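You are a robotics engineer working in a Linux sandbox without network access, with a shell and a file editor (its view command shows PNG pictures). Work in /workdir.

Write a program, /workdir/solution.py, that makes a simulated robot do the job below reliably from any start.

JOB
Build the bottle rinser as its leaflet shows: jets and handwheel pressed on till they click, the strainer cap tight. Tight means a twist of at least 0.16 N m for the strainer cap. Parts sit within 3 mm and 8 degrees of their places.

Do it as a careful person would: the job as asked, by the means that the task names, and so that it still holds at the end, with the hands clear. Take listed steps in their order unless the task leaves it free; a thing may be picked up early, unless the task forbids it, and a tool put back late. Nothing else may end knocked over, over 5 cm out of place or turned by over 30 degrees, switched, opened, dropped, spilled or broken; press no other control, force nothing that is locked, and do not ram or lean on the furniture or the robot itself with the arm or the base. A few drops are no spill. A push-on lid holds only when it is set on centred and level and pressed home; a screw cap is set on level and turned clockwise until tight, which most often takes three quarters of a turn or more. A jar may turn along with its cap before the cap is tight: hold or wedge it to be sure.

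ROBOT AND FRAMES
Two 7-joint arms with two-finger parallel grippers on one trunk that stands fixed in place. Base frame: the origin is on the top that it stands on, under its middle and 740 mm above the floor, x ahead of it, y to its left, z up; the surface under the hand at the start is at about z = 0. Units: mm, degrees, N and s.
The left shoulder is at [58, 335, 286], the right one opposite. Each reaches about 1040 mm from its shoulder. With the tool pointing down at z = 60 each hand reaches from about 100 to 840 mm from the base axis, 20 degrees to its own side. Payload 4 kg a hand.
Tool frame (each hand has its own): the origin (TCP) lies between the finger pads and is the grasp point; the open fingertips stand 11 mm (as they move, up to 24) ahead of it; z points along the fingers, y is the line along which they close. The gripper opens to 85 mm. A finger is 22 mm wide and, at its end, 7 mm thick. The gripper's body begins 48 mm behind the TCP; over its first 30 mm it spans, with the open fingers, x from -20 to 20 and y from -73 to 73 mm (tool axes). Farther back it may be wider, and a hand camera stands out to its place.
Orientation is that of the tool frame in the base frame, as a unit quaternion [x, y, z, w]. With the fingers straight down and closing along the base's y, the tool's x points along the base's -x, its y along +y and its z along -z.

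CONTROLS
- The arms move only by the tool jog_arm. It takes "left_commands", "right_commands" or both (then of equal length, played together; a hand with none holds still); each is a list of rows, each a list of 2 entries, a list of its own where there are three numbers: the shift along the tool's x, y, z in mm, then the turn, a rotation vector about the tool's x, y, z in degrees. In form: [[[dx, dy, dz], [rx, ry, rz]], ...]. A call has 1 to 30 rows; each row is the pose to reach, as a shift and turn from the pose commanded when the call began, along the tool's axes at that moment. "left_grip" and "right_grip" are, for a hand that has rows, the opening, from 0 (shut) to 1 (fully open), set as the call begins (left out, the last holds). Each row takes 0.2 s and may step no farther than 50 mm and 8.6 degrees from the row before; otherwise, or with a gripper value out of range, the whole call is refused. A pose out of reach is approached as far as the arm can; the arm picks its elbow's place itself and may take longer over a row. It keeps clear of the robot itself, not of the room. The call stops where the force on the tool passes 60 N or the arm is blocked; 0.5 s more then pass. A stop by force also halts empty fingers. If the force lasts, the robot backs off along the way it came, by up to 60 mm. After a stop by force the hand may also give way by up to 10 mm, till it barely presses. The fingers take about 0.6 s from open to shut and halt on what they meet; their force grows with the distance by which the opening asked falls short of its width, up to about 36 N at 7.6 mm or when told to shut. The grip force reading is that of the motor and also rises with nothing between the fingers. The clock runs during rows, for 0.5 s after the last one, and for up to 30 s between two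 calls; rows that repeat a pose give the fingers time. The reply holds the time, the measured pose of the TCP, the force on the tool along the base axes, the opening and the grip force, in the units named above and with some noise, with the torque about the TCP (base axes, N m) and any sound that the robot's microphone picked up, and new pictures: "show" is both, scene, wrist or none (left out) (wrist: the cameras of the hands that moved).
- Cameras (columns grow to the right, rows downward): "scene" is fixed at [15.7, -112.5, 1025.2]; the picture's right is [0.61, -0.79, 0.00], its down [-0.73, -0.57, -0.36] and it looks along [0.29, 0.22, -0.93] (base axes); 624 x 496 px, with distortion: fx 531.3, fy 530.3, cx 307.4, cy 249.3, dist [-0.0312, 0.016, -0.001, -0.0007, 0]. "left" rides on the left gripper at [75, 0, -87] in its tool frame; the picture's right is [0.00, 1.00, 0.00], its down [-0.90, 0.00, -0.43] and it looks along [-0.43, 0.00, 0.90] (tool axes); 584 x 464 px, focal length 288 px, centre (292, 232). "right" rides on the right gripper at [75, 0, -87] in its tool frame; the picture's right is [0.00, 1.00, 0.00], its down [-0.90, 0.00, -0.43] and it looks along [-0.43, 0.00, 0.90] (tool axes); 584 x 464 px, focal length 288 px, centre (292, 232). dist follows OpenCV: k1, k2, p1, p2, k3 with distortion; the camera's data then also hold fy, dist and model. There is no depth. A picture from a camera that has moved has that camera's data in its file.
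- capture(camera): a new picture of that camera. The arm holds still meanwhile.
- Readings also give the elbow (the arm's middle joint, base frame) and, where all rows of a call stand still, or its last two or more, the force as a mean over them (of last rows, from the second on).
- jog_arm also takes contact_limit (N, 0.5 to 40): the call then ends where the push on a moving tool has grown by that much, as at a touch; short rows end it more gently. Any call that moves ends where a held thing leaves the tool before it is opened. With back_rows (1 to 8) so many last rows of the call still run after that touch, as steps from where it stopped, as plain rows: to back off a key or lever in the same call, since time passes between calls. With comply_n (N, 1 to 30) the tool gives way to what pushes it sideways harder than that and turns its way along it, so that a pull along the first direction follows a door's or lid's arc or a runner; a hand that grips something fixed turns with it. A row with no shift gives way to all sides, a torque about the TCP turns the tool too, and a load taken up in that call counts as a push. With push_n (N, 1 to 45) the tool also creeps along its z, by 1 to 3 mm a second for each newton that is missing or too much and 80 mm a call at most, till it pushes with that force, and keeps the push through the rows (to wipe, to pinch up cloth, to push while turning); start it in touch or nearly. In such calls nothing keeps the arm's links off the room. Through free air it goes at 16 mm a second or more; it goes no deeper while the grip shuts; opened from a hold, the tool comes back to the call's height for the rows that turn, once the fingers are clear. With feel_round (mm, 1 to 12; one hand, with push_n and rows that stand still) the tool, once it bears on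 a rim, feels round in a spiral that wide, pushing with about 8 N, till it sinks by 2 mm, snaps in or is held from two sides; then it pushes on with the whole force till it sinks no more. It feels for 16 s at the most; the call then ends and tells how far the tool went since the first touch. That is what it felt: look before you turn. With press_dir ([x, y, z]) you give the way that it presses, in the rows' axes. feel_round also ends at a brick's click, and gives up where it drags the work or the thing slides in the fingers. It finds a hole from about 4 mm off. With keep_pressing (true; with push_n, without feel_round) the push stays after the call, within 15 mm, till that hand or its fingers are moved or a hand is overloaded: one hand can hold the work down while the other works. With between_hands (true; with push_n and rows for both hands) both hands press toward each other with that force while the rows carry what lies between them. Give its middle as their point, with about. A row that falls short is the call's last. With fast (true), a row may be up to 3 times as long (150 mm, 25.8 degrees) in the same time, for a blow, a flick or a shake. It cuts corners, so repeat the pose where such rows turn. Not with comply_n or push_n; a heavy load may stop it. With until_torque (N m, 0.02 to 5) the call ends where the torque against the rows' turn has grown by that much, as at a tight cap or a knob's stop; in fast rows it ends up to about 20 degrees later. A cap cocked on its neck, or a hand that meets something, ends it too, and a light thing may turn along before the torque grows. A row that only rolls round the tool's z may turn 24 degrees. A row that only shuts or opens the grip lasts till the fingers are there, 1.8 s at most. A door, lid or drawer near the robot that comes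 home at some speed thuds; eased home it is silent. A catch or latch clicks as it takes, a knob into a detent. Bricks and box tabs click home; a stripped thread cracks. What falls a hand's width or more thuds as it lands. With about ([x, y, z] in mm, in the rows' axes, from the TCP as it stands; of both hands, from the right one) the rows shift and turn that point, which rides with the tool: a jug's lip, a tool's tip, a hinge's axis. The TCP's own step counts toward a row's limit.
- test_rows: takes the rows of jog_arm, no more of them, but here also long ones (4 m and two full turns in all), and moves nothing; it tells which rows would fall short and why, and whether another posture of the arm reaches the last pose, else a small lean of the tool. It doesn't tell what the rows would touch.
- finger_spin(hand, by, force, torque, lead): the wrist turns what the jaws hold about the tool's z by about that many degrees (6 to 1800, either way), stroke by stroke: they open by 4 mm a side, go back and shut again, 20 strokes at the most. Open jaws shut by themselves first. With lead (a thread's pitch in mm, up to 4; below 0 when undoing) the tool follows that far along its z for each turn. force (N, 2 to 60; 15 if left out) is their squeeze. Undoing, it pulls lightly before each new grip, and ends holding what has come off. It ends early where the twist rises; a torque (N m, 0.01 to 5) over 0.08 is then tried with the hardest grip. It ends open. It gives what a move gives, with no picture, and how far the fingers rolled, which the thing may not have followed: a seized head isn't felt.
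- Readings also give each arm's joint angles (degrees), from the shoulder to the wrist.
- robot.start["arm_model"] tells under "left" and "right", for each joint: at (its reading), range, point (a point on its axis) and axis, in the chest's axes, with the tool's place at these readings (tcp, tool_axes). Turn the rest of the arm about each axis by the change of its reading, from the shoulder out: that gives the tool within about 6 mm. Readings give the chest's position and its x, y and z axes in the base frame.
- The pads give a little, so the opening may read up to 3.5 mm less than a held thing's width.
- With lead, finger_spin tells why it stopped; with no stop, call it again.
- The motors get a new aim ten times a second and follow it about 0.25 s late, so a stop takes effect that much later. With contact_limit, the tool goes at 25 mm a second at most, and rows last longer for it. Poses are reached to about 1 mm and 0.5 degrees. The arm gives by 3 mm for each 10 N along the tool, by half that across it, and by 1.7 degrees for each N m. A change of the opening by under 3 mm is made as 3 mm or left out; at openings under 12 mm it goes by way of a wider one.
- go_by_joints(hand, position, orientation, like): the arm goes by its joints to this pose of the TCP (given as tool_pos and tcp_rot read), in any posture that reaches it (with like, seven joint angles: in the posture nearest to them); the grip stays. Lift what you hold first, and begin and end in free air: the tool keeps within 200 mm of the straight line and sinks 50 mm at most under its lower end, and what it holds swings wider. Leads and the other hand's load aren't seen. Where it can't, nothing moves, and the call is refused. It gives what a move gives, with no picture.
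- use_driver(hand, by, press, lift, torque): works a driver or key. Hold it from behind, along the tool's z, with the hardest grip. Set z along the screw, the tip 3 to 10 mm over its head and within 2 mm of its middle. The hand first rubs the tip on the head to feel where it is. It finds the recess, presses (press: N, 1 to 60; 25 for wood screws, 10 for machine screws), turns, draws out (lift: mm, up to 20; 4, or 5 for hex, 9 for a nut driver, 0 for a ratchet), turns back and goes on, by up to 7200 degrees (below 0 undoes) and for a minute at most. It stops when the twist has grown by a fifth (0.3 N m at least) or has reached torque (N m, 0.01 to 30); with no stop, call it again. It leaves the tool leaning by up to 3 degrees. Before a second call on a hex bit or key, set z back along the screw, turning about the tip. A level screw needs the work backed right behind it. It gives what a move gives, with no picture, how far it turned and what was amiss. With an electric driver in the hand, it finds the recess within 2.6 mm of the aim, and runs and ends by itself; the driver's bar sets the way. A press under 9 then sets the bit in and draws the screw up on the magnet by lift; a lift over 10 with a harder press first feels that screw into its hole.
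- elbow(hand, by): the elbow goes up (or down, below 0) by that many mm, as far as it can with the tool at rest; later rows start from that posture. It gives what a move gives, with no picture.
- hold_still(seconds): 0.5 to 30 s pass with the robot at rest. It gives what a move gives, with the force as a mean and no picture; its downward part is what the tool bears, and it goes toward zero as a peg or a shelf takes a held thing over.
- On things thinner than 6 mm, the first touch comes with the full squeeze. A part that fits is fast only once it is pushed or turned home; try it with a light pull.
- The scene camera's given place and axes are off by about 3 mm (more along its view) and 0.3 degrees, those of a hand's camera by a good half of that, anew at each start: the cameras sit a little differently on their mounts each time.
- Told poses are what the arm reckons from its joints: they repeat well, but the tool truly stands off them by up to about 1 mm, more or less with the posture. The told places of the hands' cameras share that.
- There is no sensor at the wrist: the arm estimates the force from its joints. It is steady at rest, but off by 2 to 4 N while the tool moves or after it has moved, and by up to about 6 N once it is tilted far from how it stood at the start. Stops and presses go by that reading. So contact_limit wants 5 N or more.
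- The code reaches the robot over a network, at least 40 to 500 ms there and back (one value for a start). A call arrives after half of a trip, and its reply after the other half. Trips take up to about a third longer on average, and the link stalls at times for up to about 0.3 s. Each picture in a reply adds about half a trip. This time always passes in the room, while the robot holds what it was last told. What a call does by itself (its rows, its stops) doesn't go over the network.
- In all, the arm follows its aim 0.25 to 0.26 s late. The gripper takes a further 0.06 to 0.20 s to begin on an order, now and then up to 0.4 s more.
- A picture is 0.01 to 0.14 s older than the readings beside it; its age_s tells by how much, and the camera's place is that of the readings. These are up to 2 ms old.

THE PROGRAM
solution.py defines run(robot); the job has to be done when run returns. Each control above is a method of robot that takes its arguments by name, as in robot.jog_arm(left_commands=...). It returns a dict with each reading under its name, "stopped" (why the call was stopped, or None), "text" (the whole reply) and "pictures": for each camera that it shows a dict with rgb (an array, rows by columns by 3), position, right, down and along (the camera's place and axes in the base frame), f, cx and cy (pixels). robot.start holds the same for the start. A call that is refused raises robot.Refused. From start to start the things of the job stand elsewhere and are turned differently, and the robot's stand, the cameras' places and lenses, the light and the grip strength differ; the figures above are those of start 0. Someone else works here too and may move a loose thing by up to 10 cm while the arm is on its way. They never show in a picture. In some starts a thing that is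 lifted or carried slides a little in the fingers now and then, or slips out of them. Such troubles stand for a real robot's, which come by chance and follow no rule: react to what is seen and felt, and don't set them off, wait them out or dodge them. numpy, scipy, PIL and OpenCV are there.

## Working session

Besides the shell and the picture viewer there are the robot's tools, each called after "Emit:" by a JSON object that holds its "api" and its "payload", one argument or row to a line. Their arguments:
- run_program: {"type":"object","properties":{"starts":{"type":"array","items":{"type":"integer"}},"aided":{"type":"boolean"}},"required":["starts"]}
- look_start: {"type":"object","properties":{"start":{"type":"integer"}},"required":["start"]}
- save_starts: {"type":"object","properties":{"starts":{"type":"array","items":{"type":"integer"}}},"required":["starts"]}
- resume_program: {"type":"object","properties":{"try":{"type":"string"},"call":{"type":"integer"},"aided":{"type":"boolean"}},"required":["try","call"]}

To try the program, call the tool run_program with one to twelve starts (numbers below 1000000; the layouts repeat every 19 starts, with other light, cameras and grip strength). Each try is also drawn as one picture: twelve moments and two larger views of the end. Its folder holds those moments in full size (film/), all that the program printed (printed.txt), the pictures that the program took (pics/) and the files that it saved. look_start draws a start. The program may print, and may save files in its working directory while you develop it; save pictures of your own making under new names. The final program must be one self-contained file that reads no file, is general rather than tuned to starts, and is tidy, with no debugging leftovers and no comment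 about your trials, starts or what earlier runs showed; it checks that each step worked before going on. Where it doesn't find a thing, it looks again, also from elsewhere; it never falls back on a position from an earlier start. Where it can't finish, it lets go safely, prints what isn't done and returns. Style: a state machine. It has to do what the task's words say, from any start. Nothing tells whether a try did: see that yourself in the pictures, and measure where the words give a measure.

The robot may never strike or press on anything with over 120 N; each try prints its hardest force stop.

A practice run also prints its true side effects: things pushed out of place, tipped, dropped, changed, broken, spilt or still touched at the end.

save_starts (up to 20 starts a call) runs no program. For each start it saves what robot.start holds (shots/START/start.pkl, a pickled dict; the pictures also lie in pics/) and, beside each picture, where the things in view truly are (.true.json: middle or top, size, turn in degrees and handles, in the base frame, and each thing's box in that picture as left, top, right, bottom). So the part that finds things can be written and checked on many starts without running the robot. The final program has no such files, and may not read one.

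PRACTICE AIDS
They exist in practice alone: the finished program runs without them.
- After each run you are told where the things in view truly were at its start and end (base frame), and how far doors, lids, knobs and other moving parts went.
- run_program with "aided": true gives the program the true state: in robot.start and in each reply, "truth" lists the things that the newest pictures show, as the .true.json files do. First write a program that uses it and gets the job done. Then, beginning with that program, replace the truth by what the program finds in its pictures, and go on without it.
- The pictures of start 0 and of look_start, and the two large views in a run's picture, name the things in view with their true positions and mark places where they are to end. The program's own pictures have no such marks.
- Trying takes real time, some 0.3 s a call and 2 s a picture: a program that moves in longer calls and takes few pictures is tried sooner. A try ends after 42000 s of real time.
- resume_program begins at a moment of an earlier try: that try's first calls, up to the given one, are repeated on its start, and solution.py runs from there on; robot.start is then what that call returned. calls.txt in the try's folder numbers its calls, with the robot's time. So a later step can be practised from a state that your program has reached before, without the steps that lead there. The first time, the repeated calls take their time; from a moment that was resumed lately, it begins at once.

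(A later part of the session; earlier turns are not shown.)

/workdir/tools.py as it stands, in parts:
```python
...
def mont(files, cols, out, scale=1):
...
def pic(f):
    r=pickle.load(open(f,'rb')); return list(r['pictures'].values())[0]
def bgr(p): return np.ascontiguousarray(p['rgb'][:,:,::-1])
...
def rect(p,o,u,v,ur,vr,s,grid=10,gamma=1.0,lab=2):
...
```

View /workdir/tmp/a.png

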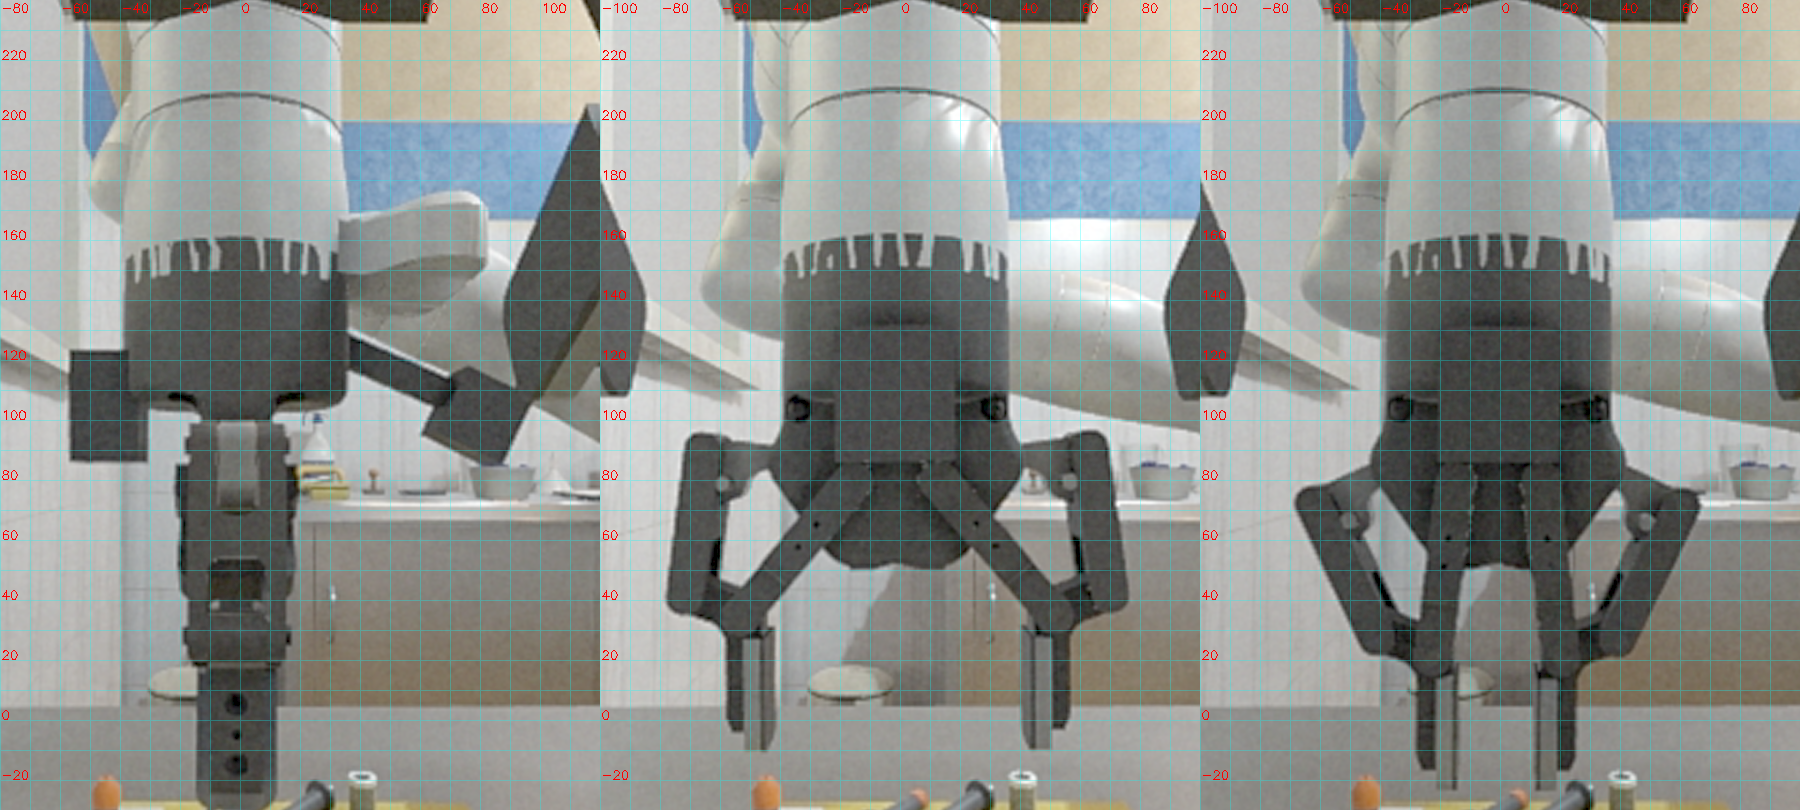

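View /workdir/tmp/b.png

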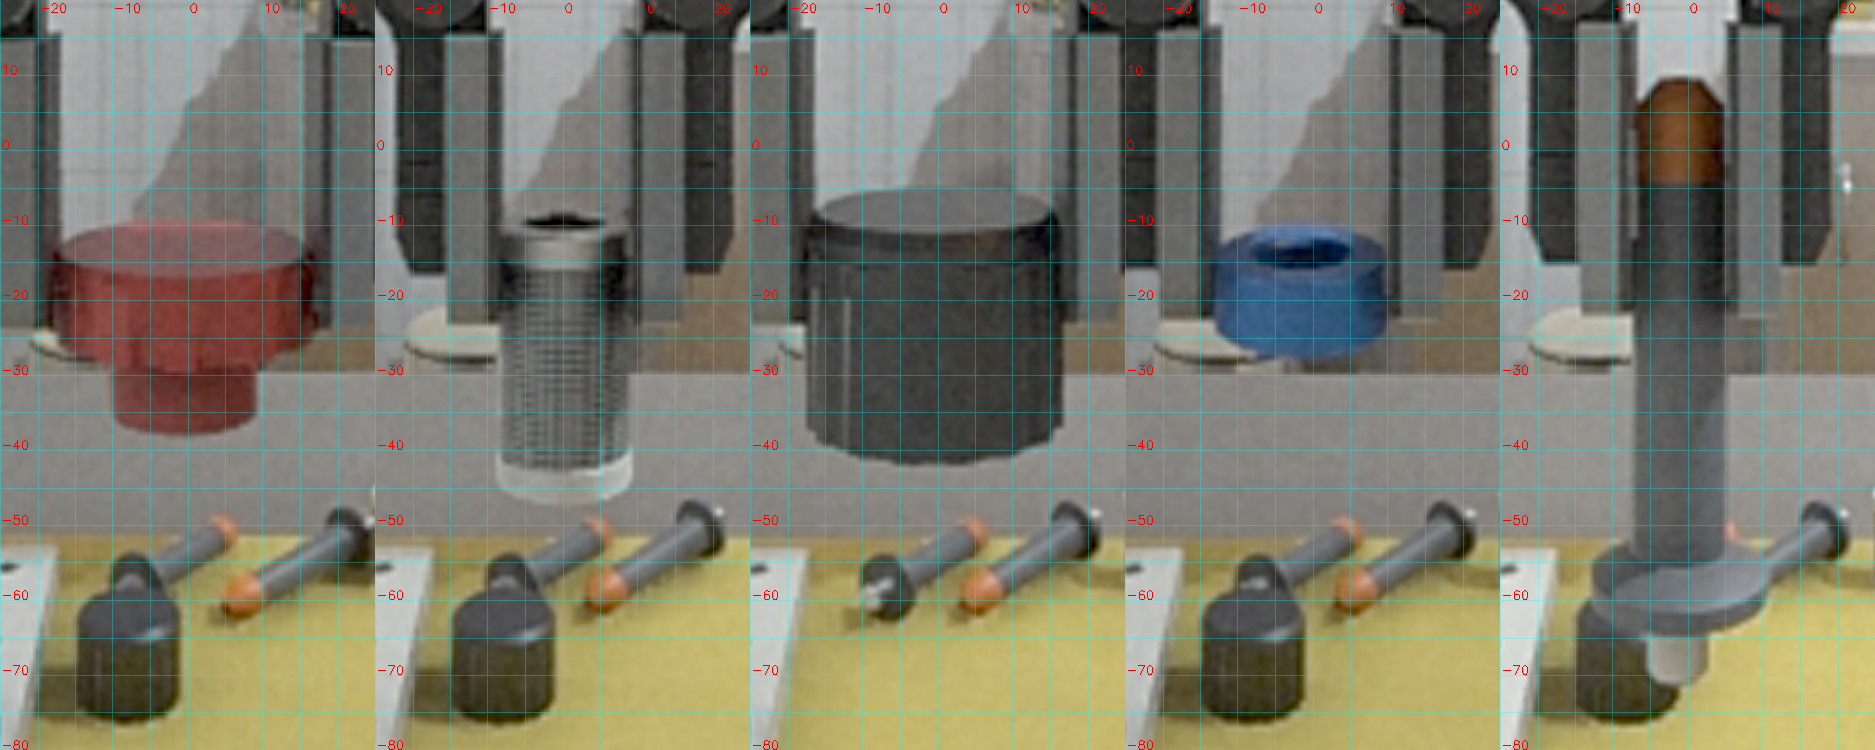

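```bash
cd /workdir
python3 -c "
from tools import *
D='runs/003_start0/'
a=rect(pic(D+'base0.pkl'),[338,0,36],[0,-1,0],[1,0,0],(-125,125),(-100,100),4,gamma=0.8)
b=rect(pic(D+'base0.pkl'),[338,0,50],[0,-1,0],[1,0,0],(-125,125),(-100,100),4,gamma=0.8)
c=rect(pic(D+'base11.pkl'),[338,0,36],[0,-1,0],[1,0,0],(-125,125),(-100,100),4,gamma=0.8)
d=rect(pic(D+'base11.pkl'),[338,0,50],[0,-1,0],[1,0,0],(-125,125),(-100,100),4,gamma=0.8)
mont([a,b,c,d],2,'tmp/a.png')
"
```

```text
(no output)
```

View /workdir/tmp/a.png

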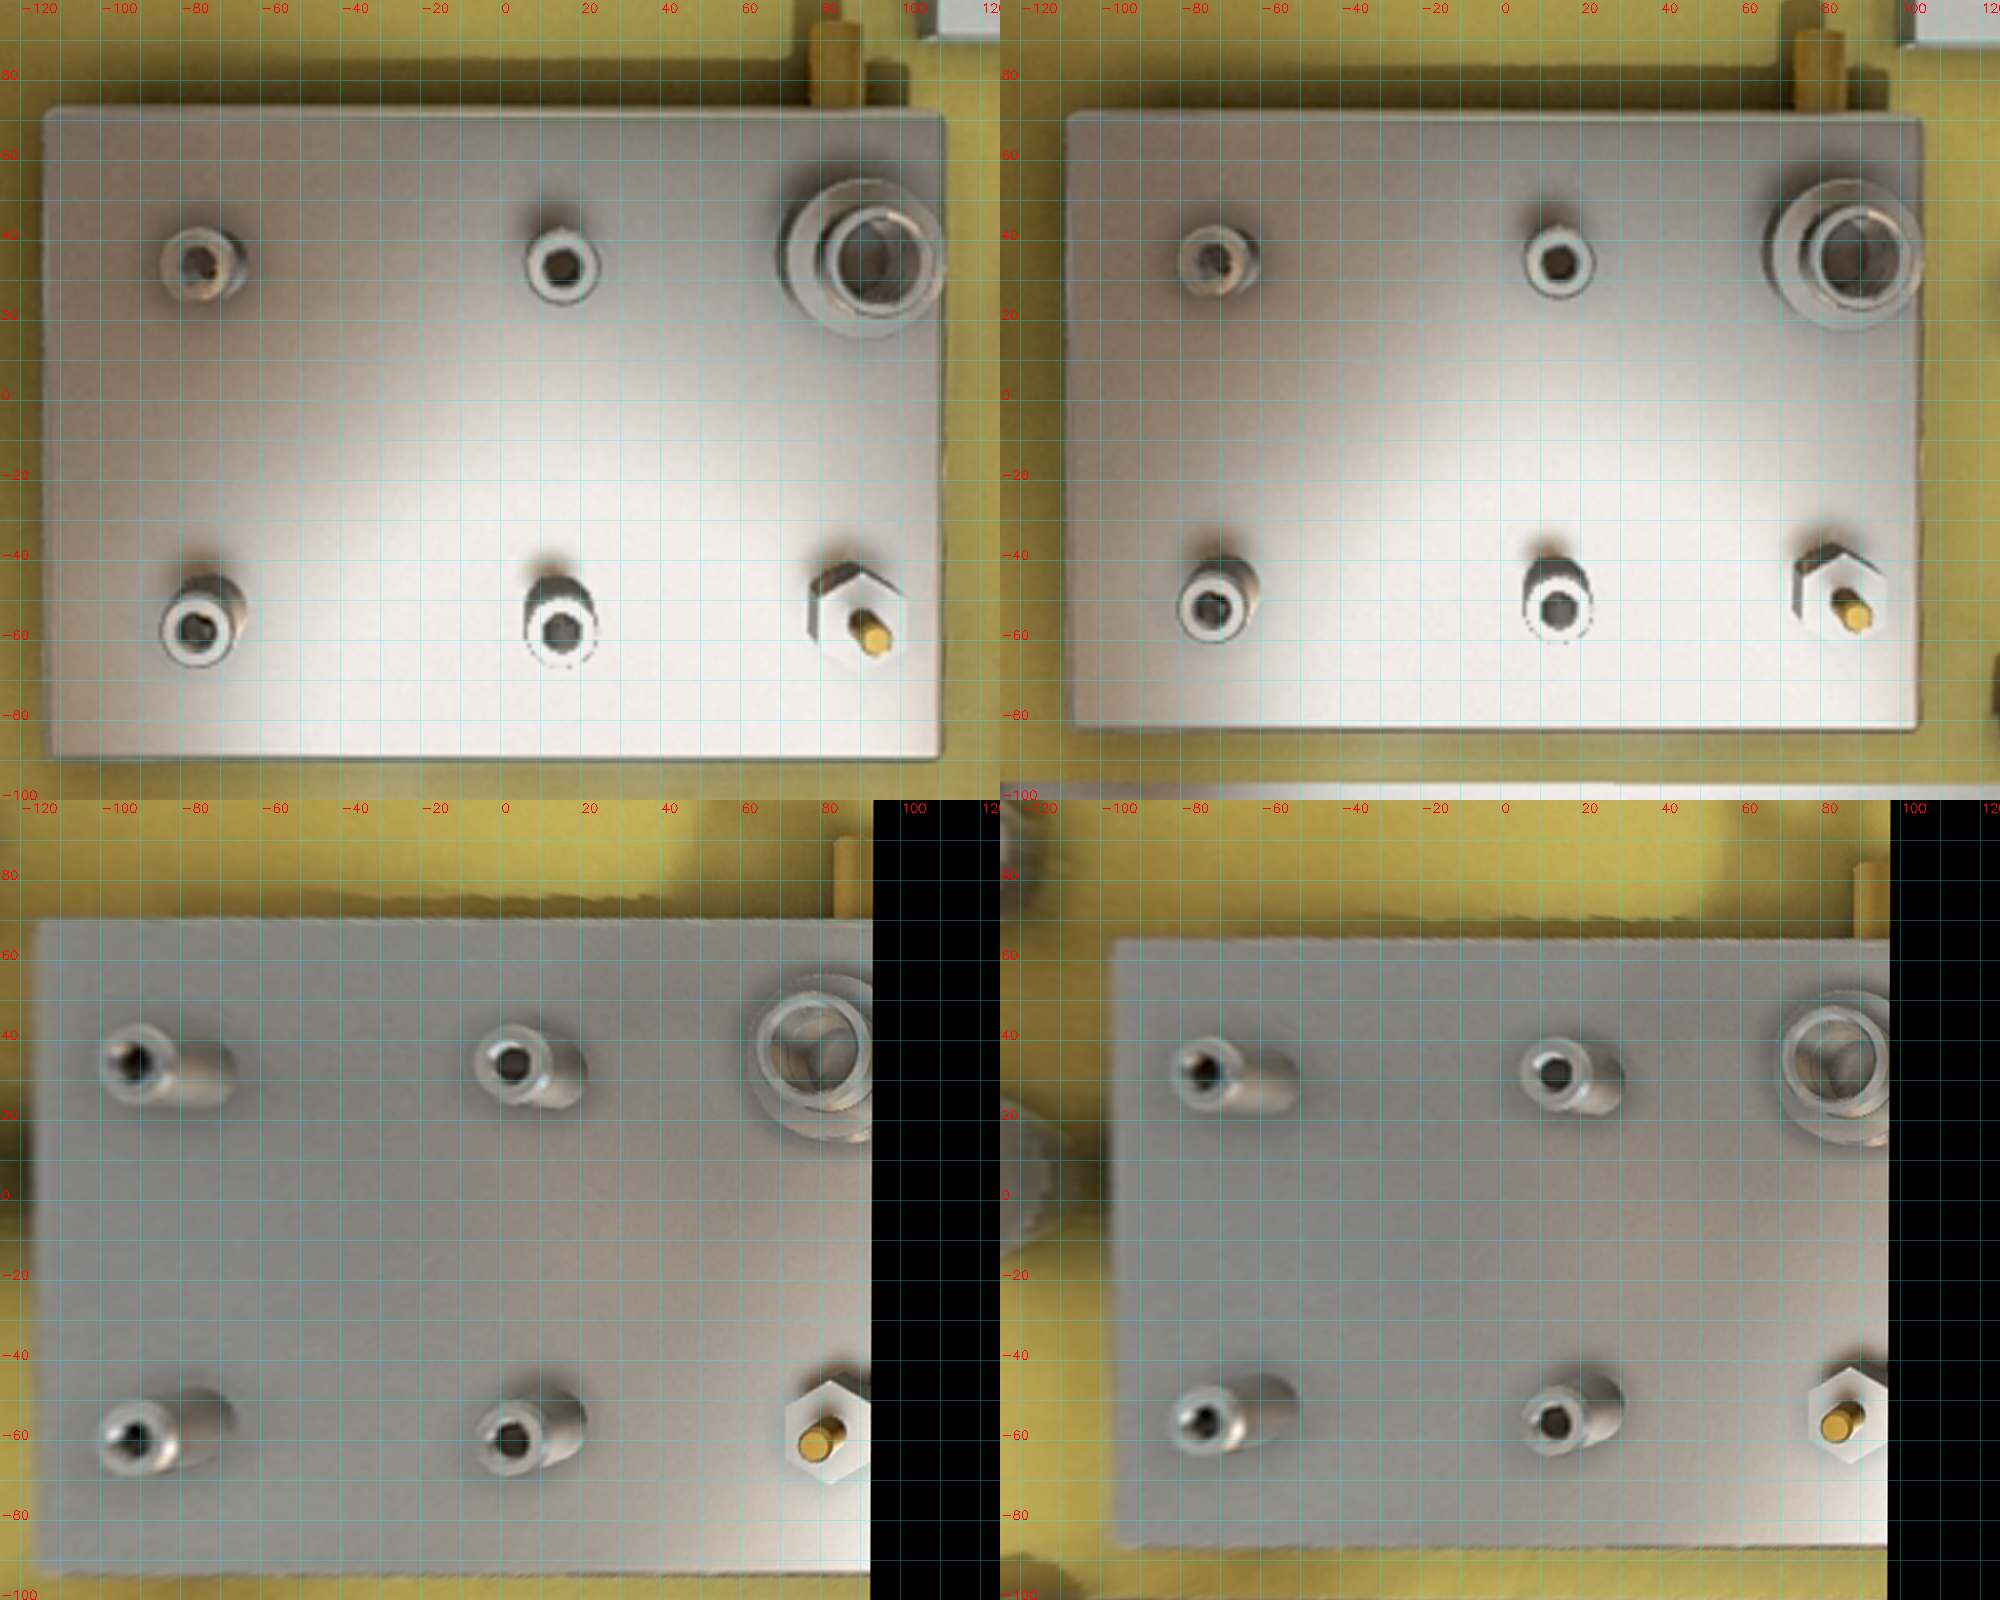

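```bash
cd /workdir; cat > tmp/k.py <<'E'
import pickle,numpy as np
from scipy.spatial.transform import Rotation as Rot
np.set_printoptions(precision=3,suppress=True,linewidth=150)
for s in (0,5,16):
  d=pickle.load(open(f'shots/{s}/start.pkl','rb'))
  for h in ('left','right'):
    m=d['arm_model'][h]
    P=np.array(m['point']+[m['tcp']])+d['chest position']; A=np.array(m['axis']); T=np.array(m['tool_axes']).T
    A/=np.linalg.norm(A,axis=1)[:,None]
    for j in range(7):
        R=Rot.from_rotvec(A[j]*-m['at'][j],degrees=True).as_matrix()
        P[j+1:]=(P[j+1:]-P[j])@R.T+P[j]; A[j+1:]=A[j+1:]@R.T; T=R@T
    print(s,h,P.round(1).tolist(),A.round(2).tolist(),T.round(2).tolist())
E
python3 tmp/k.py; for i in 0 1 2 3 4 5 6 7 8 9 10 11 12 13 14 15 16 17 18; do python3 -c "
import pickle
d=pickle.load(open('shots/$i/start.pkl','rb'));print($i,d['left_joint angles'],d['right_joint angles'],d['left_tcp_rot'],d['right_tcp_rot'])"; done
```

```text
0 left [[60.1, 330.1, 157.5], [60.1, 335.5, 285.8], [60.0, 341.9, 496.2], [60.0, 335.6, 706.6], [60.0, 329.2, 915.1], [60.0, 329.0, 1021.0], [60.0, 328.9, 1188.4], [59.9, 328.9, 1330.5]] [[0.0, 0.0, -1.0], [0.0, 1.0, 0.0], [-0.0, 0.0, 1.0], [-0.0, 1.0, -0.0], [-0.0, 0.0, 1.0], [0.0, 1.0, -0.0], [-0.0, 0.0, 1.0]] [[-1.0, -0.0, -0.0], [0.0, -1.0, 0.0], [-0.0, 0.0, 1.0]]
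0 right [[60.1, -329.9, 157.5], [60.1, -335.2, 285.8], [60.1, -341.7, 496.3], [60.2, -335.2, 706.6], [60.2, -328.9, 915.1], [60.3, -328.6, 1021.0], [60.3, -328.5, 1188.4], [60.4, -328.5, 1330.5]] [[0.0, 0.0, 1.0], [-0.0, 1.0, 0.0], [-0.0, 0.0, -1.0], [0.0, 1.0, 0.0], [-0.0, 0.0, -1.0], [0.0, 1.0, -0.0], [-0.0, 0.0, -1.0]] [[-1.0, -0.0, 0.0], [0.0, -1.0, -0.0], [0.0, -0.0, 1.0]]
5 left [[59.9, 329.9, 157.5], [59.9, 335.2, 285.8], [59.8, 341.6, 496.2], [59.8, 335.4, 706.6], [59.7, 329.0, 915.0], [59.8, 328.8, 1020.9], [59.8, 328.6, 1188.3], [59.8, 328.5, 1330.4]] [[0.0, 0.0, -1.0], [0.0, 1.0, 0.0], [-0.0, 0.0, 1.0], [0.0, 1.0, -0.0], [-0.0, 0.0, 1.0], [0.0, 1.0, -0.0], [-0.0, 0.0, 1.0]] [[-1.0, -0.0, -0.0], [0.0, -1.0, 0.0], [-0.0, 0.0, 1.0]]
5 right [[59.9, -330.1, 157.5], [59.9, -335.5, 285.8], [59.9, -341.9, 496.2], [59.9, -335.4, 706.6], [59.9, -329.1, 915.0], [59.9, -328.9, 1021.0], [60.0, -328.8, 1188.5], [60.0, -328.8, 1330.5]] [[0.0, 0.0, 1.0], [0.0, 1.0, 0.0], [-0.0, -0.0, -1.0], [0.0, 1.0, -0.0], [-0.0, -0.0, -1.0], [0.0, 1.0, -0.0], [-0.0, -0.0, -1.0]] [[-1.0, 0.0, 0.0], [-0.0, -1.0, 0.0], [0.0, 0.0, 1.0]]
16 left [[60.0, 329.9, 157.5], [60.0, 335.3, 285.8], [59.9, 341.7, 496.2], [60.0, 335.4, 706.6], [60.1, 328.9, 915.0], [60.1, 328.9, 1021.0], [60.2, 328.7, 1188.4], [60.1, 328.7, 1330.5]] [[0.0, 0.0, -1.0], [-0.0, 1.0, 0.0], [0.0, 0.0, 1.0], [-0.0, 1.0, -0.0], [0.0, -0.0, 1.0], [-0.0, 1.0, -0.0], [0.0, 0.0, 1.0]] [[-1.0, 0.0, 0.0], [-0.0, -1.0, 0.0], [0.0, 0.0, 1.0]]
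16 right [[60.0, -330.1, 157.5], [60.0, -335.5, 285.8], [59.9, -341.9, 496.3], [59.9, -335.5, 706.6], [59.9, -329.1, 915.1], [59.9, -328.9, 1021.0], [59.9, -328.8, 1188.4], [59.9, -328.8, 1330.5]] [[0.0, 0.0, 1.0], [0.0, 1.0, 0.0], [0.0, 0.0, -1.0], [0.0, 1.0, -0.0], [0.0, -0.0, -1.0], [-0.0, 1.0, -0.0], [0.0, -0.0, -1.0]] [[-1.0, -0.0, -0.0], [0.0, -1.0, 0.0], [-0.0, 0.0, 1.0]]
0 [-27.1, 33.3, -69.6, 80.8, 31.1, 86.7, 139.2] [-17.2, 19.3, -56.2, 84.7, 16.0, 84.3, 141.0] [0.0, 1.0, 0.0, 0.002] [0.001, 1.0, 0.001, 0.001]
1 [11.2, 8.1, -27.8, 88.0, 3.7, 84.8, 140.9] [-28.7, 30.6, -67.2, 81.0, 28.0, 86.5, 142.9] [0.0, 1.0, 0.0, 0.0] [0.0, 1.0, 0.001, 0.0]
2 [3.5, 12.4, -23.4, 86.8, 4.9, 81.8, 152.9] [-30.0, 38.9, -67.6, 83.8, 36.0, 81.1, 141.5] [0.0, 1.0, 0.0, 0.0] [0.0, 1.0, 0.0, 0.0]
3 [-13.0, 20.3, -50.7, 90.1, 16.0, 77.2, 140.3] [-39.1, 33.5, -79.8, 85.4, 33.0, 88.2, 140.3] [-0.002, 1.0, 0.0, 0.0] [-0.001, 1.0, 0.0, 0.001]
4 [-12.2, 21.2, -50.5, 92.0, 16.9, 74.8, 139.2] [-2.9, 19.4, -40.2, 85.7, 12.6, 79.4, 142.0] [0.0, 1.0, 0.001, 0.0] [0.0, 1.0, 0.001, 0.0]
5 [-50.4, 37.2, -88.1, 95.7, 37.4, 84.3, 138.4] [14.7, 20.9, -22.7, 79.2, 8.0, 81.4, 142.7] [-0.001, 1.0, 0.0, 0.001] [0.0, 1.0, 0.0, 0.0]
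6 [-36.1, 33.5, -71.6, 79.3, 31.6, 89.0, 147.2] [-27.5, 30.9, -65.3, 83.0, 28.1, 83.7, 142.3] [-0.001, 1.0, 0.0, 0.0] [0.0, 1.0, 0.0, 0.001]
7 [-36.2, 29.2, -83.8, 94.8, 29.3, 82.9, 129.3] [-25.4, 31.6, -61.1, 87.5, 28.2, 77.4, 141.7] [-0.001, 1.0, 0.001, -0.001] [0.0, 1.0, 0.0, 0.002]
8 [-11.1, 19.0, -50.0, 81.9, 14.5, 85.7, 141.5] [-39.3, 30.8, -77.6, 82.7, 30.0, 90.0, 143.6] [-0.001, 1.0, 0.0, 0.001] [0.0, 1.0, 0.0, 0.0]
9 [1.6, 16.6, -29.8, 91.2, 8.4, 74.4, 147.5] [-25.5, 18.6, -63.0, 87.0, 16.5, 84.3, 142.2] [0.0, 1.0, 0.0, 0.0] [-0.001, 1.0, 0.002, 0.001]
10 [24.4, 24.4, -17.0, 65.3, 6.9, 91.2, 140.1] [31.7, 19.1, 54.9, 96.6, -16.2, 72.8, -153.4] [0.0, 1.0, -0.001, 0.0] [0.0, 1.0, 0.0, 0.0]
11 [-31.6, 25.6, -64.0, 79.0, 22.8, 89.2, 149.7] [-10.0, 19.9, -46.2, 92.5, 14.8, 73.9, 141.4] [0.0, 1.0, 0.0, 0.0] [0.0, 1.0, 0.0, 0.0]
12 [8.4, 24.0, -32.3, 85.7, 13.1, 74.1, 137.9] [122.4, -29.1, 76.2, 96.9, 28.2, 90.6, 132.2] [0.0, 1.0, 0.0, 0.0] [0.0, 1.0, 0.0, 0.0]
13 [8.2, 20.0, -29.8, 79.3, 9.9, 83.3, 142.3] [-37.1, 32.8, -75.8, 86.5, 31.8, 85.3, 140.9] [-0.001, 1.0, 0.0, 0.001] [0.0, 1.0, 0.0, 0.0]
14 [29.6, 25.6, 51.5, 91.6, -20.7, 73.0, -154.6] [15.9, 22.1, -22.1, 80.2, 8.0, 79.3, 141.7] [0.001, 1.0, 0.0, -0.001] [0.003, 1.0, 0.003, -0.001]
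15 [-0.8, 7.3, -20.9, 88.5, 2.6, 84.7, 159.8] [0.6, 20.5, -37.3, 86.4, 12.6, 77.3, 141.1] [0.0, 1.0, 0.0, 0.0] [0.0, 1.0, 0.001, 0.001]
16 [-46.3, 30.4, -83.2, 83.8, 30.2, 91.8, 145.3] [42.5, 20.9, -2.9, 89.6, 1.1, 69.5, 134.5] [0.0, 1.0, 0.0, 0.001] [0.0, 1.0, 0.0, 0.0]
17 [27.6, 40.4, -14.4, 52.8, 9.2, 87.7, 141.0] [112.0, -36.8, 75.0, 95.9, 35.5, 94.1, 142.5] [0.0, 1.0, 0.0, 0.0] [-0.001, 1.0, 0.0, 0.0]
18 [-2.9, 14.4, -34.3, 81.5, 8.1, 86.6, 148.8] [24.5, 12.1, -17.6, 86.7, 3.7, 81.7, 137.7] [-0.002, 1.0, 0.001, 0.0] [0.0, 1.0, 0.0, 0.0]
```

```bash
cd /workdir; mkdir -p src; cat > src/a_geom.py <<'E'
import re

import cv2
import numpy as np
from scipy import ndimage
from scipy.spatial.transform import Rotation

UP = np.array([0.0, 0.0, 1.0])
HANDS = ("left", "right")
SIDE = {"left": 1.0, "right": -1.0}


# ---------------------------------------------------------------- geometry

def unit(v):
    v = np.asarray(v, float)
    return v / np.maximum(np.linalg.norm(v, axis=-1, keepdims=True), 1e-9)


def turn(axis, degrees):
    """Rotation matrices about a unit axis; both arguments may be batches."""
    vec = np.asarray(axis, float) * np.radians(degrees)[..., None]
    return Rotation.from_rotvec(vec.reshape(-1, 3)).as_matrix().reshape(vec.shape + (3,))


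def heading(degrees):
    a = np.radians(degrees)
    return np.stack([np.cos(a), np.sin(a), np.zeros_like(a)], -1)


def angle(a, b):
    return np.degrees(np.arccos(np.clip(np.sum(unit(a) * unit(b), -1), -1, 1)))


def frame(z, hint=(1.0, 0.0, 0.0)):
    """Axes (as columns) with the given z, and x as near to the hint as can be."""
    x = np.asarray(hint, float) - np.dot(hint, z) * z
    if np.linalg.norm(x) < 1e-6:
        x = np.cross(z, (0.3, 0.9, 0.1))
    x = unit(x)
    return np.stack([x, np.cross(z, x), z], 1)


def align(a, b):
    """The least rotation that takes direction a to direction b."""
    axis = np.cross(a, b)
    return turn(unit(axis) if np.linalg.norm(axis) > 1e-9 else frame(a)[:, 0], angle(a, b))


def tool_axes(yaw, pitch=0.0):
    """Fingers down, camera toward the heading yaw; pitch swings the fingers toward the camera's side."""
    return turn(UP, yaw) @ turn((0.0, -1.0, 0.0), pitch) @ np.diag([1.0, -1.0, -1.0])


def wrap(degrees):
    return (degrees + 180.0) % 360.0 - 180.0


def segment_distance(points, a, b):
    ab = b - a
    t = np.clip(np.sum((points - a) * ab, -1) / np.maximum(np.sum(ab * ab, -1), 1e-9), 0, 1)
    return np.linalg.norm(points - a - t[..., None] * ab, axis=-1)


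# ---------------------------------------------------------------- arm kinematics

class Chain:
    """Forward and inverse kinematics of one arm, from the robot's own model of it."""

    SWIVELS = np.arange(-100.0, 101.0, 10.0)

    def __init__(self, model, chest):
        points = np.array(list(model["point"]) + [model["tcp"]], float) + chest
        axes = unit(model["axis"])
        tool = np.array(model["tool_axes"], float).T
        for j, reading in enumerate(model["at"]):
            undo = turn(axes[j], -reading)
            points[j + 1:] = (points[j + 1:] - points[j]) @ undo.T + points[j]
            axes[j + 1:] = axes[j + 1:] @ undo.T
            tool = undo @ tool
        self.points, self.axes = points, axes
        self.tool = Rotation.from_matrix(tool).as_matrix()
        self.range = np.array(model["range"], float)
        self.signs = np.sign(axes.sum(1))
        self.shoulder = np.array([points[0, 0], points[0, 1], points[1, 2]])
        self.upper, self.fore, self.hand = np.diff(points[[1, 3, 5, 7], 2])

    def forward(self, q):
        """Joint places with the TCP last, joint axes, and tool axes, for a batch of postures."""
        q = np.atleast_2d(q)
        rot = np.tile(np.eye(3), (len(q), 1, 1))
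        places, axes = [np.tile(self.points[0], (len(q), 1))], []
        for j in range(7):
            axes.append(rot @ self.axes[j])
            rot = rot @ turn(self.axes[j], q[:, j])
            places.append(places[-1] + rot @ (self.points[j + 1] - self.points[j]))
        return np.stack(places, 1), np.stack(axes, 1), rot @ self.tool

    def follow(self, q, pos, rot, rounds=3):
        """The postures near q that reach the pose, and how far they miss it."""
        q = np.array(np.atleast_2d(q), float)
        for _ in range(rounds):
            places, axes, now = self.forward(q)
            twist = Rotation.from_matrix(rot @ now.transpose(0, 2, 1)).as_rotvec()
            error = np.concatenate([pos - places[:, 7], 300.0 * twist], 1)
            jac = np.concatenate([np.cross(axes, places[:, 7:] - places[:, :7]), 300.0 * axes], 2)
            gram = jac.transpose(0, 2, 1) @ jac + 25.0 * np.eye(6)
            q += np.degrees(jac @ np.linalg.solve(gram, error[..., None]))[..., 0].clip(-20, 20)
        return q, np.linalg.norm(pos - self.forward(q)[0][:, 7], axis=1)

    def margin(self, q):
        return np.minimum(q - self.range[:, 0], self.range[:, 1] - q).min(-1)

    def postures(self, pos, rot):
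        """Postures within the joints' ranges that reach a pose, over all elbow places and wrist flips."""
        wrist = pos - self.hand * rot[:, 2]
        span = np.linalg.norm(wrist - self.shoulder)
        along = (self.upper ** 2 - self.fore ** 2 + span ** 2) / (2 * span)
        if abs(along) >= self.upper:
            return np.zeros((0, 7))
        line = (wrist - self.shoulder) / span
        rim = turn(line, self.SWIVELS) @ frame(line, UP)[:, 0]
        elbow = self.shoulder + along * line + np.sqrt(self.upper ** 2 - along ** 2) * rim
        chain, angles = np.eye(3), []
        for direction in (unit(elbow - self.shoulder), unit(wrist - elbow), rot[:, 2]):
            local = (direction[..., None, :] @ chain)[..., 0, :]
            angles += [np.degrees(np.arctan2(local[:, 1], local[:, 0])), angle(local, UP)]
            chain = chain @ turn(UP, angles[-2]) @ turn((0.0, 1.0, 0.0), angles[-1])
        rest = chain.transpose(0, 2, 1) @ rot @ self.tool.T
        q = np.stack(angles + [np.degrees(np.arctan2(rest[:, 1, 0], rest[:, 0, 0]))], 1)
        flipped = q * (1, 1, 1, 1, 1, -1, 1) + (0, 0, 0, 0, 180, 0, 180)
        q = wrap(np.concatenate([q, flipped]) * self.signs)
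        q = q[self.margin(q) > -3.0]
        if not len(q):
            return q
        q, miss = self.follow(q, pos, rot)
        return q[(miss < 1.0) & (self.margin(q) > 0.0)]
E
cat > tmp/t1.py <<'E'
import pickle,time
def run(robot):
    st=robot.start
    ch={h:Chain(st['arm_model'][h],np.array(st['chest position'])) for h in HANDS}
    last=[st]
    def go(h,p,R,pref=None):
        p=np.array(p,float)
        Q=ch[h].postures(p,R)
        if not len(Q): print('no ik',p); return None
        P,_,_=ch[h].forward(Q)
        cur=np.array(last[0][h+'_joint angles'])
        cost=-P[:,3,2]+5*np.maximum(0,12-ch[h].margin(Q))**2+100*(Q[:,5]<0)
        q=Q[np.argmin(cost)]
        t0=last[0]['t']
        try: r=robot.go_by_joints(hand=h,position=p.tolist(),orientation=Rotation.from_matrix(R).as_quat().tolist(),like=q.tolist())
        except robot.Refused as e: print('refused',p,q.round(),e); return None
        last[0]=r
        Rm=Rotation.from_quat(r[h+'_tcp_rot']).as_matrix()
        print(h,p,'dt %.1f'%(r['t']-t0),q.round(),'dq',(np.array(r[h+'_joint angles'])-q).round(1),'dp',(np.array(r[h+'_tool_pos'])-p).round(1),'dr',Rotation.from_matrix(Rm@R.T).as_rotvec(degrees=True).round(2),r['stopped'],r[h+'_ft_force'])
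        return r
    def jog(h,d,n=1,test=False,**kw):
        R=Rotation.from_quat(last[0][h+'_tcp_rot']).as_matrix()
        dl=R.T@np.array(d,float)
        rows=[[(dl*k/n).tolist(),[0,0,0]] for k in range(1,n+1)]
        if test:
            r=robot.test_rows(**{h+'_commands':rows}); print('TEST',{k:v for k,v in r.items() if k not in('truth',)}); return
        p0=np.array(last[0][h+'_tool_pos'])
        r=robot.jog_arm(**{h+'_commands':rows},**kw); last[0]=r
        print(' jog',d,(np.array(r[h+'_tool_pos'])-p0).round(1),r[h+'_joint angles'],r['stopped'],r[h+'_ft_force'])
    def snap(h,n):
        pickle.dump(robot.capture(camera=h),open(n+'.pkl','wb'))
    r=go('left',[350,380,300],tool_axes(90))
    print(r['text'])
    go('right',[350,-300,300],tool_axes(-90))
    go('right',[340,-100,150],tool_axes(-90))
    for d in ([1,0,0],[1,0,0],[-0.5,0,0],[0,0.5,0],[0,0,-2],[0,0,-30],[0,0,0],[0,0,30]): jog('right',d)
    go('right',[330,-100,300],tool_axes(0,-60)); snap('right','pole0')
    go('right',[330,-100,450],tool_axes(0,-80)); snap('right','pole1')
    go('right',[250,-250,300],tool_axes(-45,-60)); snap('right','pole2')
    go('right',[350,-300,300],tool_axes(-90))
    go('left',[330,300,200],tool_axes(-90,-45)); snap('left','cloth0')
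    go('left',[330,400,300],tool_axes(-90,0)); snap('left','cloth1')
    for p,yaw,pit in [([150,290,25],-24,-32),([150,290,25],156,32),([132,272,25],-39,-34),([102,247,25],-63,-33),([153,418,25],43,-24),([38,205,25],-100,-24),([62,142,25],-90,-12),([62,142,25],0,0)]:
        R=tool_axes(yaw,pit)
        r=go('left',np.array(p)+[0,0,60]-R[:,2]*40,R)
        if r:
            jog('left',np.array([0,0,-60])+R[:,2]*40,4,test=True)
        go('left',[300,250,250],tool_axes(0))
E
cat src/a_geom.py tmp/t1.py > solution.py; python3 -c "
from solution import *
d=pickle.load(open('shots/0/start.pkl','rb'))
for h in HANDS:
  c=Chain(d['arm_model'][h],np.array(d['chest position']))
  t=time.time(); Q=c.postures(np.array(d[h+'_tool_pos']),tool_axes(180)); print(time.time()-t,len(Q),d[h+'_joint angles']); print(Q[::3].round())
print(tool_axes(0,30).round(2))
"
```

```text
0.0027608871459960938 36 [-27.1, 33.3, -69.6, 80.8, 31.1, 86.7, 139.2]
[[ -25.   61. -111.   81.   62.  113.  113.]
 [ -30.   45.  -89.   81.   45.   96.  127.]
 [ -23.   29.  -59.   81.   25.   84.  145.]
 [  13.   19.    0.   82.   -0.   79.  167.]
 [  57.   31.   73.   84.  -29.   87. -164.]
 [  59.   48.  101.   84.  -48.  102. -147.]
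 [ -25.   61. -111.   81. -118. -113.  -67.]
 [ -30.   45.  -89.   81. -135.  -96.  -53.]
 [ -23.   29.  -59.   81. -155.  -84.  -35.]
 [  30.   19.   24.   83.  172.  -80.   -5.]
 [  57.   31.   73.   84.  151.  -87.   16.]
 [  59.   48.  101.   84.  132. -102.   33.]]
0.001825094223022461 36 [-17.2, 19.3, -56.2, 84.7, 16.0, 84.3, 141.0]
[[  70.   55.  121.   88.  -52.  116. -143.]
 [  77.   38.  101.   88.  -38.   99. -160.]
 [  65.   16.   57.   87.  -13.   84.  172.]
 [  -3.   14.  -33.   85.    8.   83.  149.]
 [ -26.   30.  -80.   84.   30.   90.  127.]
 [ -24.   47. -103.   84.   47.  103.  109.]
 [  70.   55.  121.   87.  128. -116.   37.]
 [  77.   38.  101.   88.  142.  -99.   20.]
 [  74.   20.   73.   88.  160.  -86.   -1.]
 [  -2.   14.  -33.   85. -172.  -83.  -31.]
 [ -26.   30.  -80.   85. -150.  -90.  -53.]
 [ -24.   47. -103.   85. -133. -103.  -71.]]
[[ 0.87  0.    0.5 ]
 [ 0.   -1.    0.  ]
 [ 0.5   0.   -0.87]]
```

Emit:
{"api": "run_program", "payload": {
  "starts": [0]
}}

```text
start 0: the program ran to its end; ended at 172 s after 45 calls; force stops 0; side effects: none; picture: runs/004_start0/film.png
truly, at the start (base frame, mm): cup seal middle [249.0, 340.0, 17.0], turned 168.0 degrees; neck cone middle [199.0, 167.0, 20.0], turned -79.0 degrees; cup seal middle [332.0, 367.0, 5.0], turned -138.0 degrees; neck cone middle [345.0, 173.0, 26.0], turned -90.0 degrees; cup seal middle [142.0, 293.0, 5.0], turned 113.0 degrees; neck cone middle [439.0, 308.0, 26.0], turned 117.0 degrees; cup seal middle [357.0, -162.0, 17.0], turned -90.0 degrees; neck cone middle [439.0, 185.0, 26.0], turned -19.0 degrees; mesh strainer middle [299.0, -308.0, 29.0], turned 36.0 degrees; spray jet middle [514.0, 29.0, 10.0], turned -159.0 degrees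; spray jet middle [445.0, -182.0, 57.0], turned -90.0 degrees; spray jet middle [394.0, -312.0, 22.0], turned -128.0 degrees; spray jet middle [342.0, -307.0, 22.0], turned 46.0 degrees; strainer cap middle [398.0, -231.0, 26.0], turned -105.0 degrees; valve handwheel middle [236.0, -160.0, 23.0], turned -74.0 degrees; rinser leaflet middle [631.0, 13.0, 133.0], turned -90.0 degrees
truly, at the end (base frame, mm): cup seal middle [249.0, 340.0, 17.0], turned 168.0 degrees; neck cone middle [199.0, 167.0, 20.0], turned -79.0 degrees; cup seal middle [332.0, 367.0, 5.0], turned -138.0 degrees; neck cone middle [345.0, 173.0, 26.0], turned -90.0 degrees; cup seal middle [142.0, 293.0, 5.0], turned 113.0 degrees; neck cone middle [439.0, 308.0, 26.0], turned 117.0 degrees; cup seal middle [357.0, -162.0, 17.0], turned -90.0 degrees; neck cone middle [439.0, 185.0, 26.0], turned -19.0 degrees; mesh strainer middle [299.0, -308.0, 29.0], turned 36.0 degrees; spray jet middle [514.0, 29.0, 10.0], turned -159.0 degrees; spray jet middle [445.0, -182.0, 57.0], turned -90.0 degrees; spray jet middle [394.0, -312.0, 22.0], turned -128.0 degrees; spray jet middle [342.0, -307.0, 22.0], turned 46.0 degrees; strainer cap middle [398.0, -231.0, 26.0], turned -105.0 degrees; valve handwheel middle [236.0, -160.0, 23.0], turned -74.0 degrees; rinser base middle [338.0, 0.0, 36.0], turned -90.0 degrees
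t 6.8 [ -95.    5. -114.  120.    5.   62.  -22.] dq [ 7.   1.3  5.6 -0.   1.3 -0.  -1.9] dp [ 0.2 -0.1 -0.4] dr [-0.23  0.   -0.23] None [-1.2, -0.5, 0.0]
left [164.89873398 429.09574894 121.54181831] dt 4.5 [-66.  21. -28. 135.   9.  51. -13.] dq [ 2.4 -0.3  2.8 -0.  -1.  -0.2  1.2] dp [ 0.4 -0.1 -0.2] dr [-0.05  0.17 -0.07] None [0.8, 0.2, -0.1]
TEST {'stopped': None, 'text': 'every row is in reach', 'every row is in reach': '', 'pictures': {}}
left [300. 250. 250.] dt 4.6 [ -95.    5. -114.  120.    5.   62.  -22.] dq [ 5.9  0.9  4.6 -0.   1.1  0.1 -2.1] dp [ 0.  -0.1 -0.4] dr [0.11 0.   0.23] None [-0.5, 0.6, -0.5]
left [ 35.17483693 188.97770402 121.54181831] dt 8.1 [ 78.  21. -28. 135.   9.  51. -13.] dq [-0.6  0.1 -0.8  0.   0.1  0.  -0.2] dp [-0.5  0.2  0.5] dr [-0.14  0.09 -0.11] None [0.3, 0.9, 0.5]
TEST {'stopped': None, 'text': 'every row is in reach', 'every row is in reach': '', 'pictures': {}}
left [300. 250. 250.] dt 8.1 [ -95.    5. -114.  120.    5.   62.  -22.] dq [ 6.4  1.5  4.6 -0.   1.6  0.1 -2.5] dp [-0.4 -0.2  0.2] dr [-0.11 -0.11 -0.11] None [-1.4, 0.7, 1.3]
left [ 62.         133.68353237 124.12590403] dt 7.5 [ 61.  17. -34. 134.  12.  44. -14.] dq [-0.3  0.1 -0.6 -0.1  0.4  0.3 -0.6] dp [-0.3  0.   0.3] dr [ 0.09 -0.25  0.06] None [0.3, 0.8, 0.0]
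TEST {'stopped': None, 'text': 'every row is in reach', 'every row is in reach': '', 'pictures': {}}
left [300. 250. 250.] dt 7.4 [ -95.    5. -114.  120.    5.   62.  -22.] dq [ 6.3  1.1  4.9 -0.1  1.2  0.2 -2. ] dp [ 0.2 -0.4  0.3] dr [-0.11  0.    0.  ] None [-1.0, 1.5, -0.1]
left [ 62. 142. 125.] dt 5.9 [  25.   18.  -76.  144.   30.   35. -126.] dq [ 2.2 -2.4  3.9 -0.  -3.6 -1.3  4.4] dp [ 0.3 -0.1  0.1] dr [ 0.   -0.34  0.  ] None [-0.6, 0.9, 0.0]
TEST {'stopped': None, 'text': 'left hand would fall short: row 1, 2, 3, 4 (row 1: joint 4 at its end (1 is at the shoulder); short by 16.0 mm and 0.0 degrees; no clear posture reaches the last pose from here; it does with the tool turned by [15.0, 0.0, 0.0] degrees about the base axes)', 'left hand would fall short': 'row 1, 2, 3, 4 (row 1: joint 4 at its end (1 is at the shoulder); short by 16.0 mm and 0.0 degrees; no clear posture reaches the last pose from here; it does with the tool turned by [15.0, 0.0, 0.0] degrees about the base axes)', 'pictures': {}}
left [300. 250. 250.] dt 5.9 [ -95.    5. -114.  120.    5.   62.  -22.] dq [ 7.3  1.6  5.2 -0.   1.9  0.1 -3.2] dp [-0.1 -0.1  0.2] dr [ 0.   -0.11  0.23] None [-0.6, -0.2, -1.5]
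```

```bash
cd /workdir; grep -vE "^(left|right)_|^chest" runs/004_start0/printed.txt | head -32 | cut -c1-260; python3 -c "
from tools import *
mont([bgr(pic(f'runs/004_start0/{n}.pkl'))[::-1,::-1] for n in ['pole0','pole1','pole2','cloth0','cloth1']],3,'tmp/a.png')"
```

```text
left [350. 380. 300.] dt 11.9 [-86.   5. -80. 107.   5.  72. -85.] dq [ 4.  -1.8  5.8  0.1 -1.8 -0.1  2.2] dp [-0.2 -0.4  0.1] dr [ 0.16 -0.    0.  ] None [0.3, 1.2, 0.1]
t: 11.9
right [ 350. -300.  300.] dt 11.7 [108.   9. 115. 111.  -8.  73. -81.] dq [-6.3  3.  -3.2  0.  -3.1  0.9  4.1] dp [ 0.   0.1 -0.6] dr [-0.    0.16 -0.  ] None [-0.8, 1.7, 0.3]
right [ 340. -100.  150.] dt 5.7 [  39.   20.    0.  116.   -0.   45. -129.] dq [ 1.7  0.1  2.2 -0.1 -0.9  0.3  1.2] dp [ 0.5 -0.4 -0.5] dr [-0.24  0.08  0.16] None [-0.8, 0.8, 0.6]
 jog [1, 0, 0] [0.9 0.5 0.5] [40.9, 19.7, 2.2, 115.3, -0.9, 45.2, -128.0] None [-0.9, 1.7, -0.3]
 jog [1, 0, 0] [ 0.   0.  -0.1] [40.9, 19.7, 2.2, 115.3, -0.9, 45.1, -128.0] None [-0.9, 1.7, -0.5]
 jog [-0.5, 0, 0] [0. 0. 0.] [40.9, 19.7, 2.2, 115.3, -0.9, 45.1, -128.0] None [-0.9, 1.7, -0.4]
 jog [0, 0.5, 0] [0. 0. 0.] [40.9, 19.7, 2.2, 115.3, -0.9, 45.1, -128.0] None [-0.9, 1.7, -0.4]
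 jog [0, 0, -2] [ 0.1  0.3 -1.6] [40.9, 19.9, 2.2, 115.4, -0.9, 44.9, -128.0] None [-1.2, 1.3, 0.7]
 jog [0, 0, -30] [ -0.2  -0.1 -30.3] [40.8, 23.4, 2.2, 117.7, -1.3, 39.2, -127.7] None [-2.4, 0.8, -1.6]
 jog [0, 0, 0] [ 0.1 -0.2  0.4] [40.9, 23.3, 2.2, 117.7, -1.2, 39.2, -127.7] None [-2.0, 1.1, -1.8]
 jog [0, 0, 30] [ 0.3  0.7 30.3] [41.1, 19.9, 2.5, 115.4, -1.1, 44.8, -127.8] None [-1.0, 2.5, -0.5]
right [ 330. -100.  300.] dt 4.4 [ -2.  59. -61.  68.  -0. 114. -60.] dq [ 1.  -1.8  4.2  0.1 -2.1  0.1  2.7] dp [ 0.1 -0.2  0.4] dr [-0.11  0.   -0.2 ] None [-0.6, 0.9, 2.0]
no ik [ 330. -100.  450.]
right [ 250. -250.  300.] dt 3.6 [-16.  23.   0. 110. -25. 102. -21.] dq [ 0.2  0.   0.1  0.1 -0.1  0.   0. ] dp [-0.3  0.3 -0.2] dr [-0.06  0.04 -0.04] None [0.4, 2.2, -0.8]
right [ 350. -300.  300.] dt 6.1 [108.   9. 115. 111.  -8.  73. -81.] dq [-6.7  2.7 -3.8 -0.3 -2.8  1.1  3.8] dp [0.3 0.  0.2] dr [-0.    0.32  0.16] None [-1.1, 1.4, -1.6]
left [330. 300. 200.] dt 6.3 [ 43.  25.   0. 118.  33.  74.  28.] dq [-1.2 -0.1 -1.5  0.   0.4  0.2 -0.6] dp [ 0.2 -0.3 -0.1] dr [-0.1  -0.18  0.01] None [-1.4, 2.7, -0.6]
left [330. 400. 300.] dt 8.0 [-124.    4. -110.  109.    4.   72.  103.] dq [ 8.1  0.7  7.  -0.2  0.6  0.2 -1.5] dp [ 0.3 -0.2 -0.5] dr [-0.32  0.16  0.16] None [-0.9, 0.2, -0.3]
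left [169.36421347 281.37849669 118.92192385] dt 6.5 [  6.  25. -23. 134.   8.  55. -12.] dq [-0.8  0.  -0.6 -0.   0.2  0.   0. ] dp [ 0.  -0.1  0.1] dr [-0.24  0.1   0.05] None [1.5, 0.7, 0.6]
TEST {'stopped': None, 'text': 'every row is in reach', 'every row is in reach': '', 'pictures': {}}
left [300. 250. 250.] dt 5.1 [ -95.    5. -114.  120.    5.   62.  -22.] dq [ 6.3  1.4  4.7  0.2  1.4 -0.1 -2.2] dp [-0.8  0.  -0.5] dr [-0.23  0.   -0.11] None [-0.9, -0.4, -1.8]
left [169.36421347 281.37849669 118.92192385] dt 9.7 [ -8.  30. -42. 134.  16.  57. 156.] dq [-1.1  0.5 -1.4  0.   0.6  0.2 -0.9] dp [-0.3  0.2 -0.1] dr [-0.11  0.04  0.15] None [-0.8, 1.4, 1.3]
TEST {'stopped': None, 'text': 'every row is in reach', 'every row is in reach': '', 'pictures': {}}
left [300. 250. 250.] dt 9.8 [ -95.    5. -114.  120.    5.   62.  -22.] dq [ 7.4  1.4  5.7 -0.   1.6  0.1 -2.3] dp [0.5 0.2 0. ] dr [ 0.   -0.11 -0.23] None [-0.2, 1.3, 0.2]
left [149.38298026 257.92354013 118.1615029 ] dt 5.7 [ 22.  27. -22. 134.   8.  56. -12.] dq [-0.1  0.1  0.3  0.  -0.2 -0.   0.4] dp [0.1 0.2 0. ] dr [-0.05  0.16  0.32] None [0.7, 1.0, 0.9]
TEST {'stopped': None, 'text': 'every row is in reach', 'every row is in reach': '', 'pictures': {}}
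left [300. 250. 250.] dt 5.7 [ -95.    5. -114.  120.    5.   62.  -22.] dq [ 6.4  1.3  4.8  0.1  1.5 -0.1 -2.3] dp [ 0.   0.1 -0.6] dr [ 0.   -0.11  0.  ] None [-0.4, -0.8, -0.2]
left [111.89043791 227.58892266 118.54682272] dt 6.7 [ 45.  26. -23. 134.   8.  55. -12.] dq [-0.5  0.  -0.7  0.1  0.4 -0.2 -0.7] dp [ 0.2  0.2 -0.2] dr [-0.07 -0.29  0.12] None [-1.2, 1.4, 0.6]
TEST {'stopped': None, 'text': 'every row is in reach', 'every row is in reach': '', 'pictures': {}}
left [300. 250. 250.] dt 6.8 [ -95.    5. -114.  120.    5.   62.  -22.] dq [ 7.   1.3  5.6 -0.   1.3 -0.  -1.9] dp [ 0.2 -0.1 -0.4] dr [-0.23  0.   -0.23] None [-1.2, -0.5, 0.0]
left [164.89873398 429.09574894 121.54181831] dt 4.5 [-66.  21. -28. 135.   9.  51. -13.] dq [ 2.4 -0.3  2.8 -0.  -1.  -0.2  1.2] dp [ 0.4 -0.1 -0.2] dr [-0.05  0.17 -0.07] None [0.8, 0.2, -0.1]
TEST {'stopped': None, 'text': 'every row is in reach', 'every row is in reach': '', 'pictures': {}}
```

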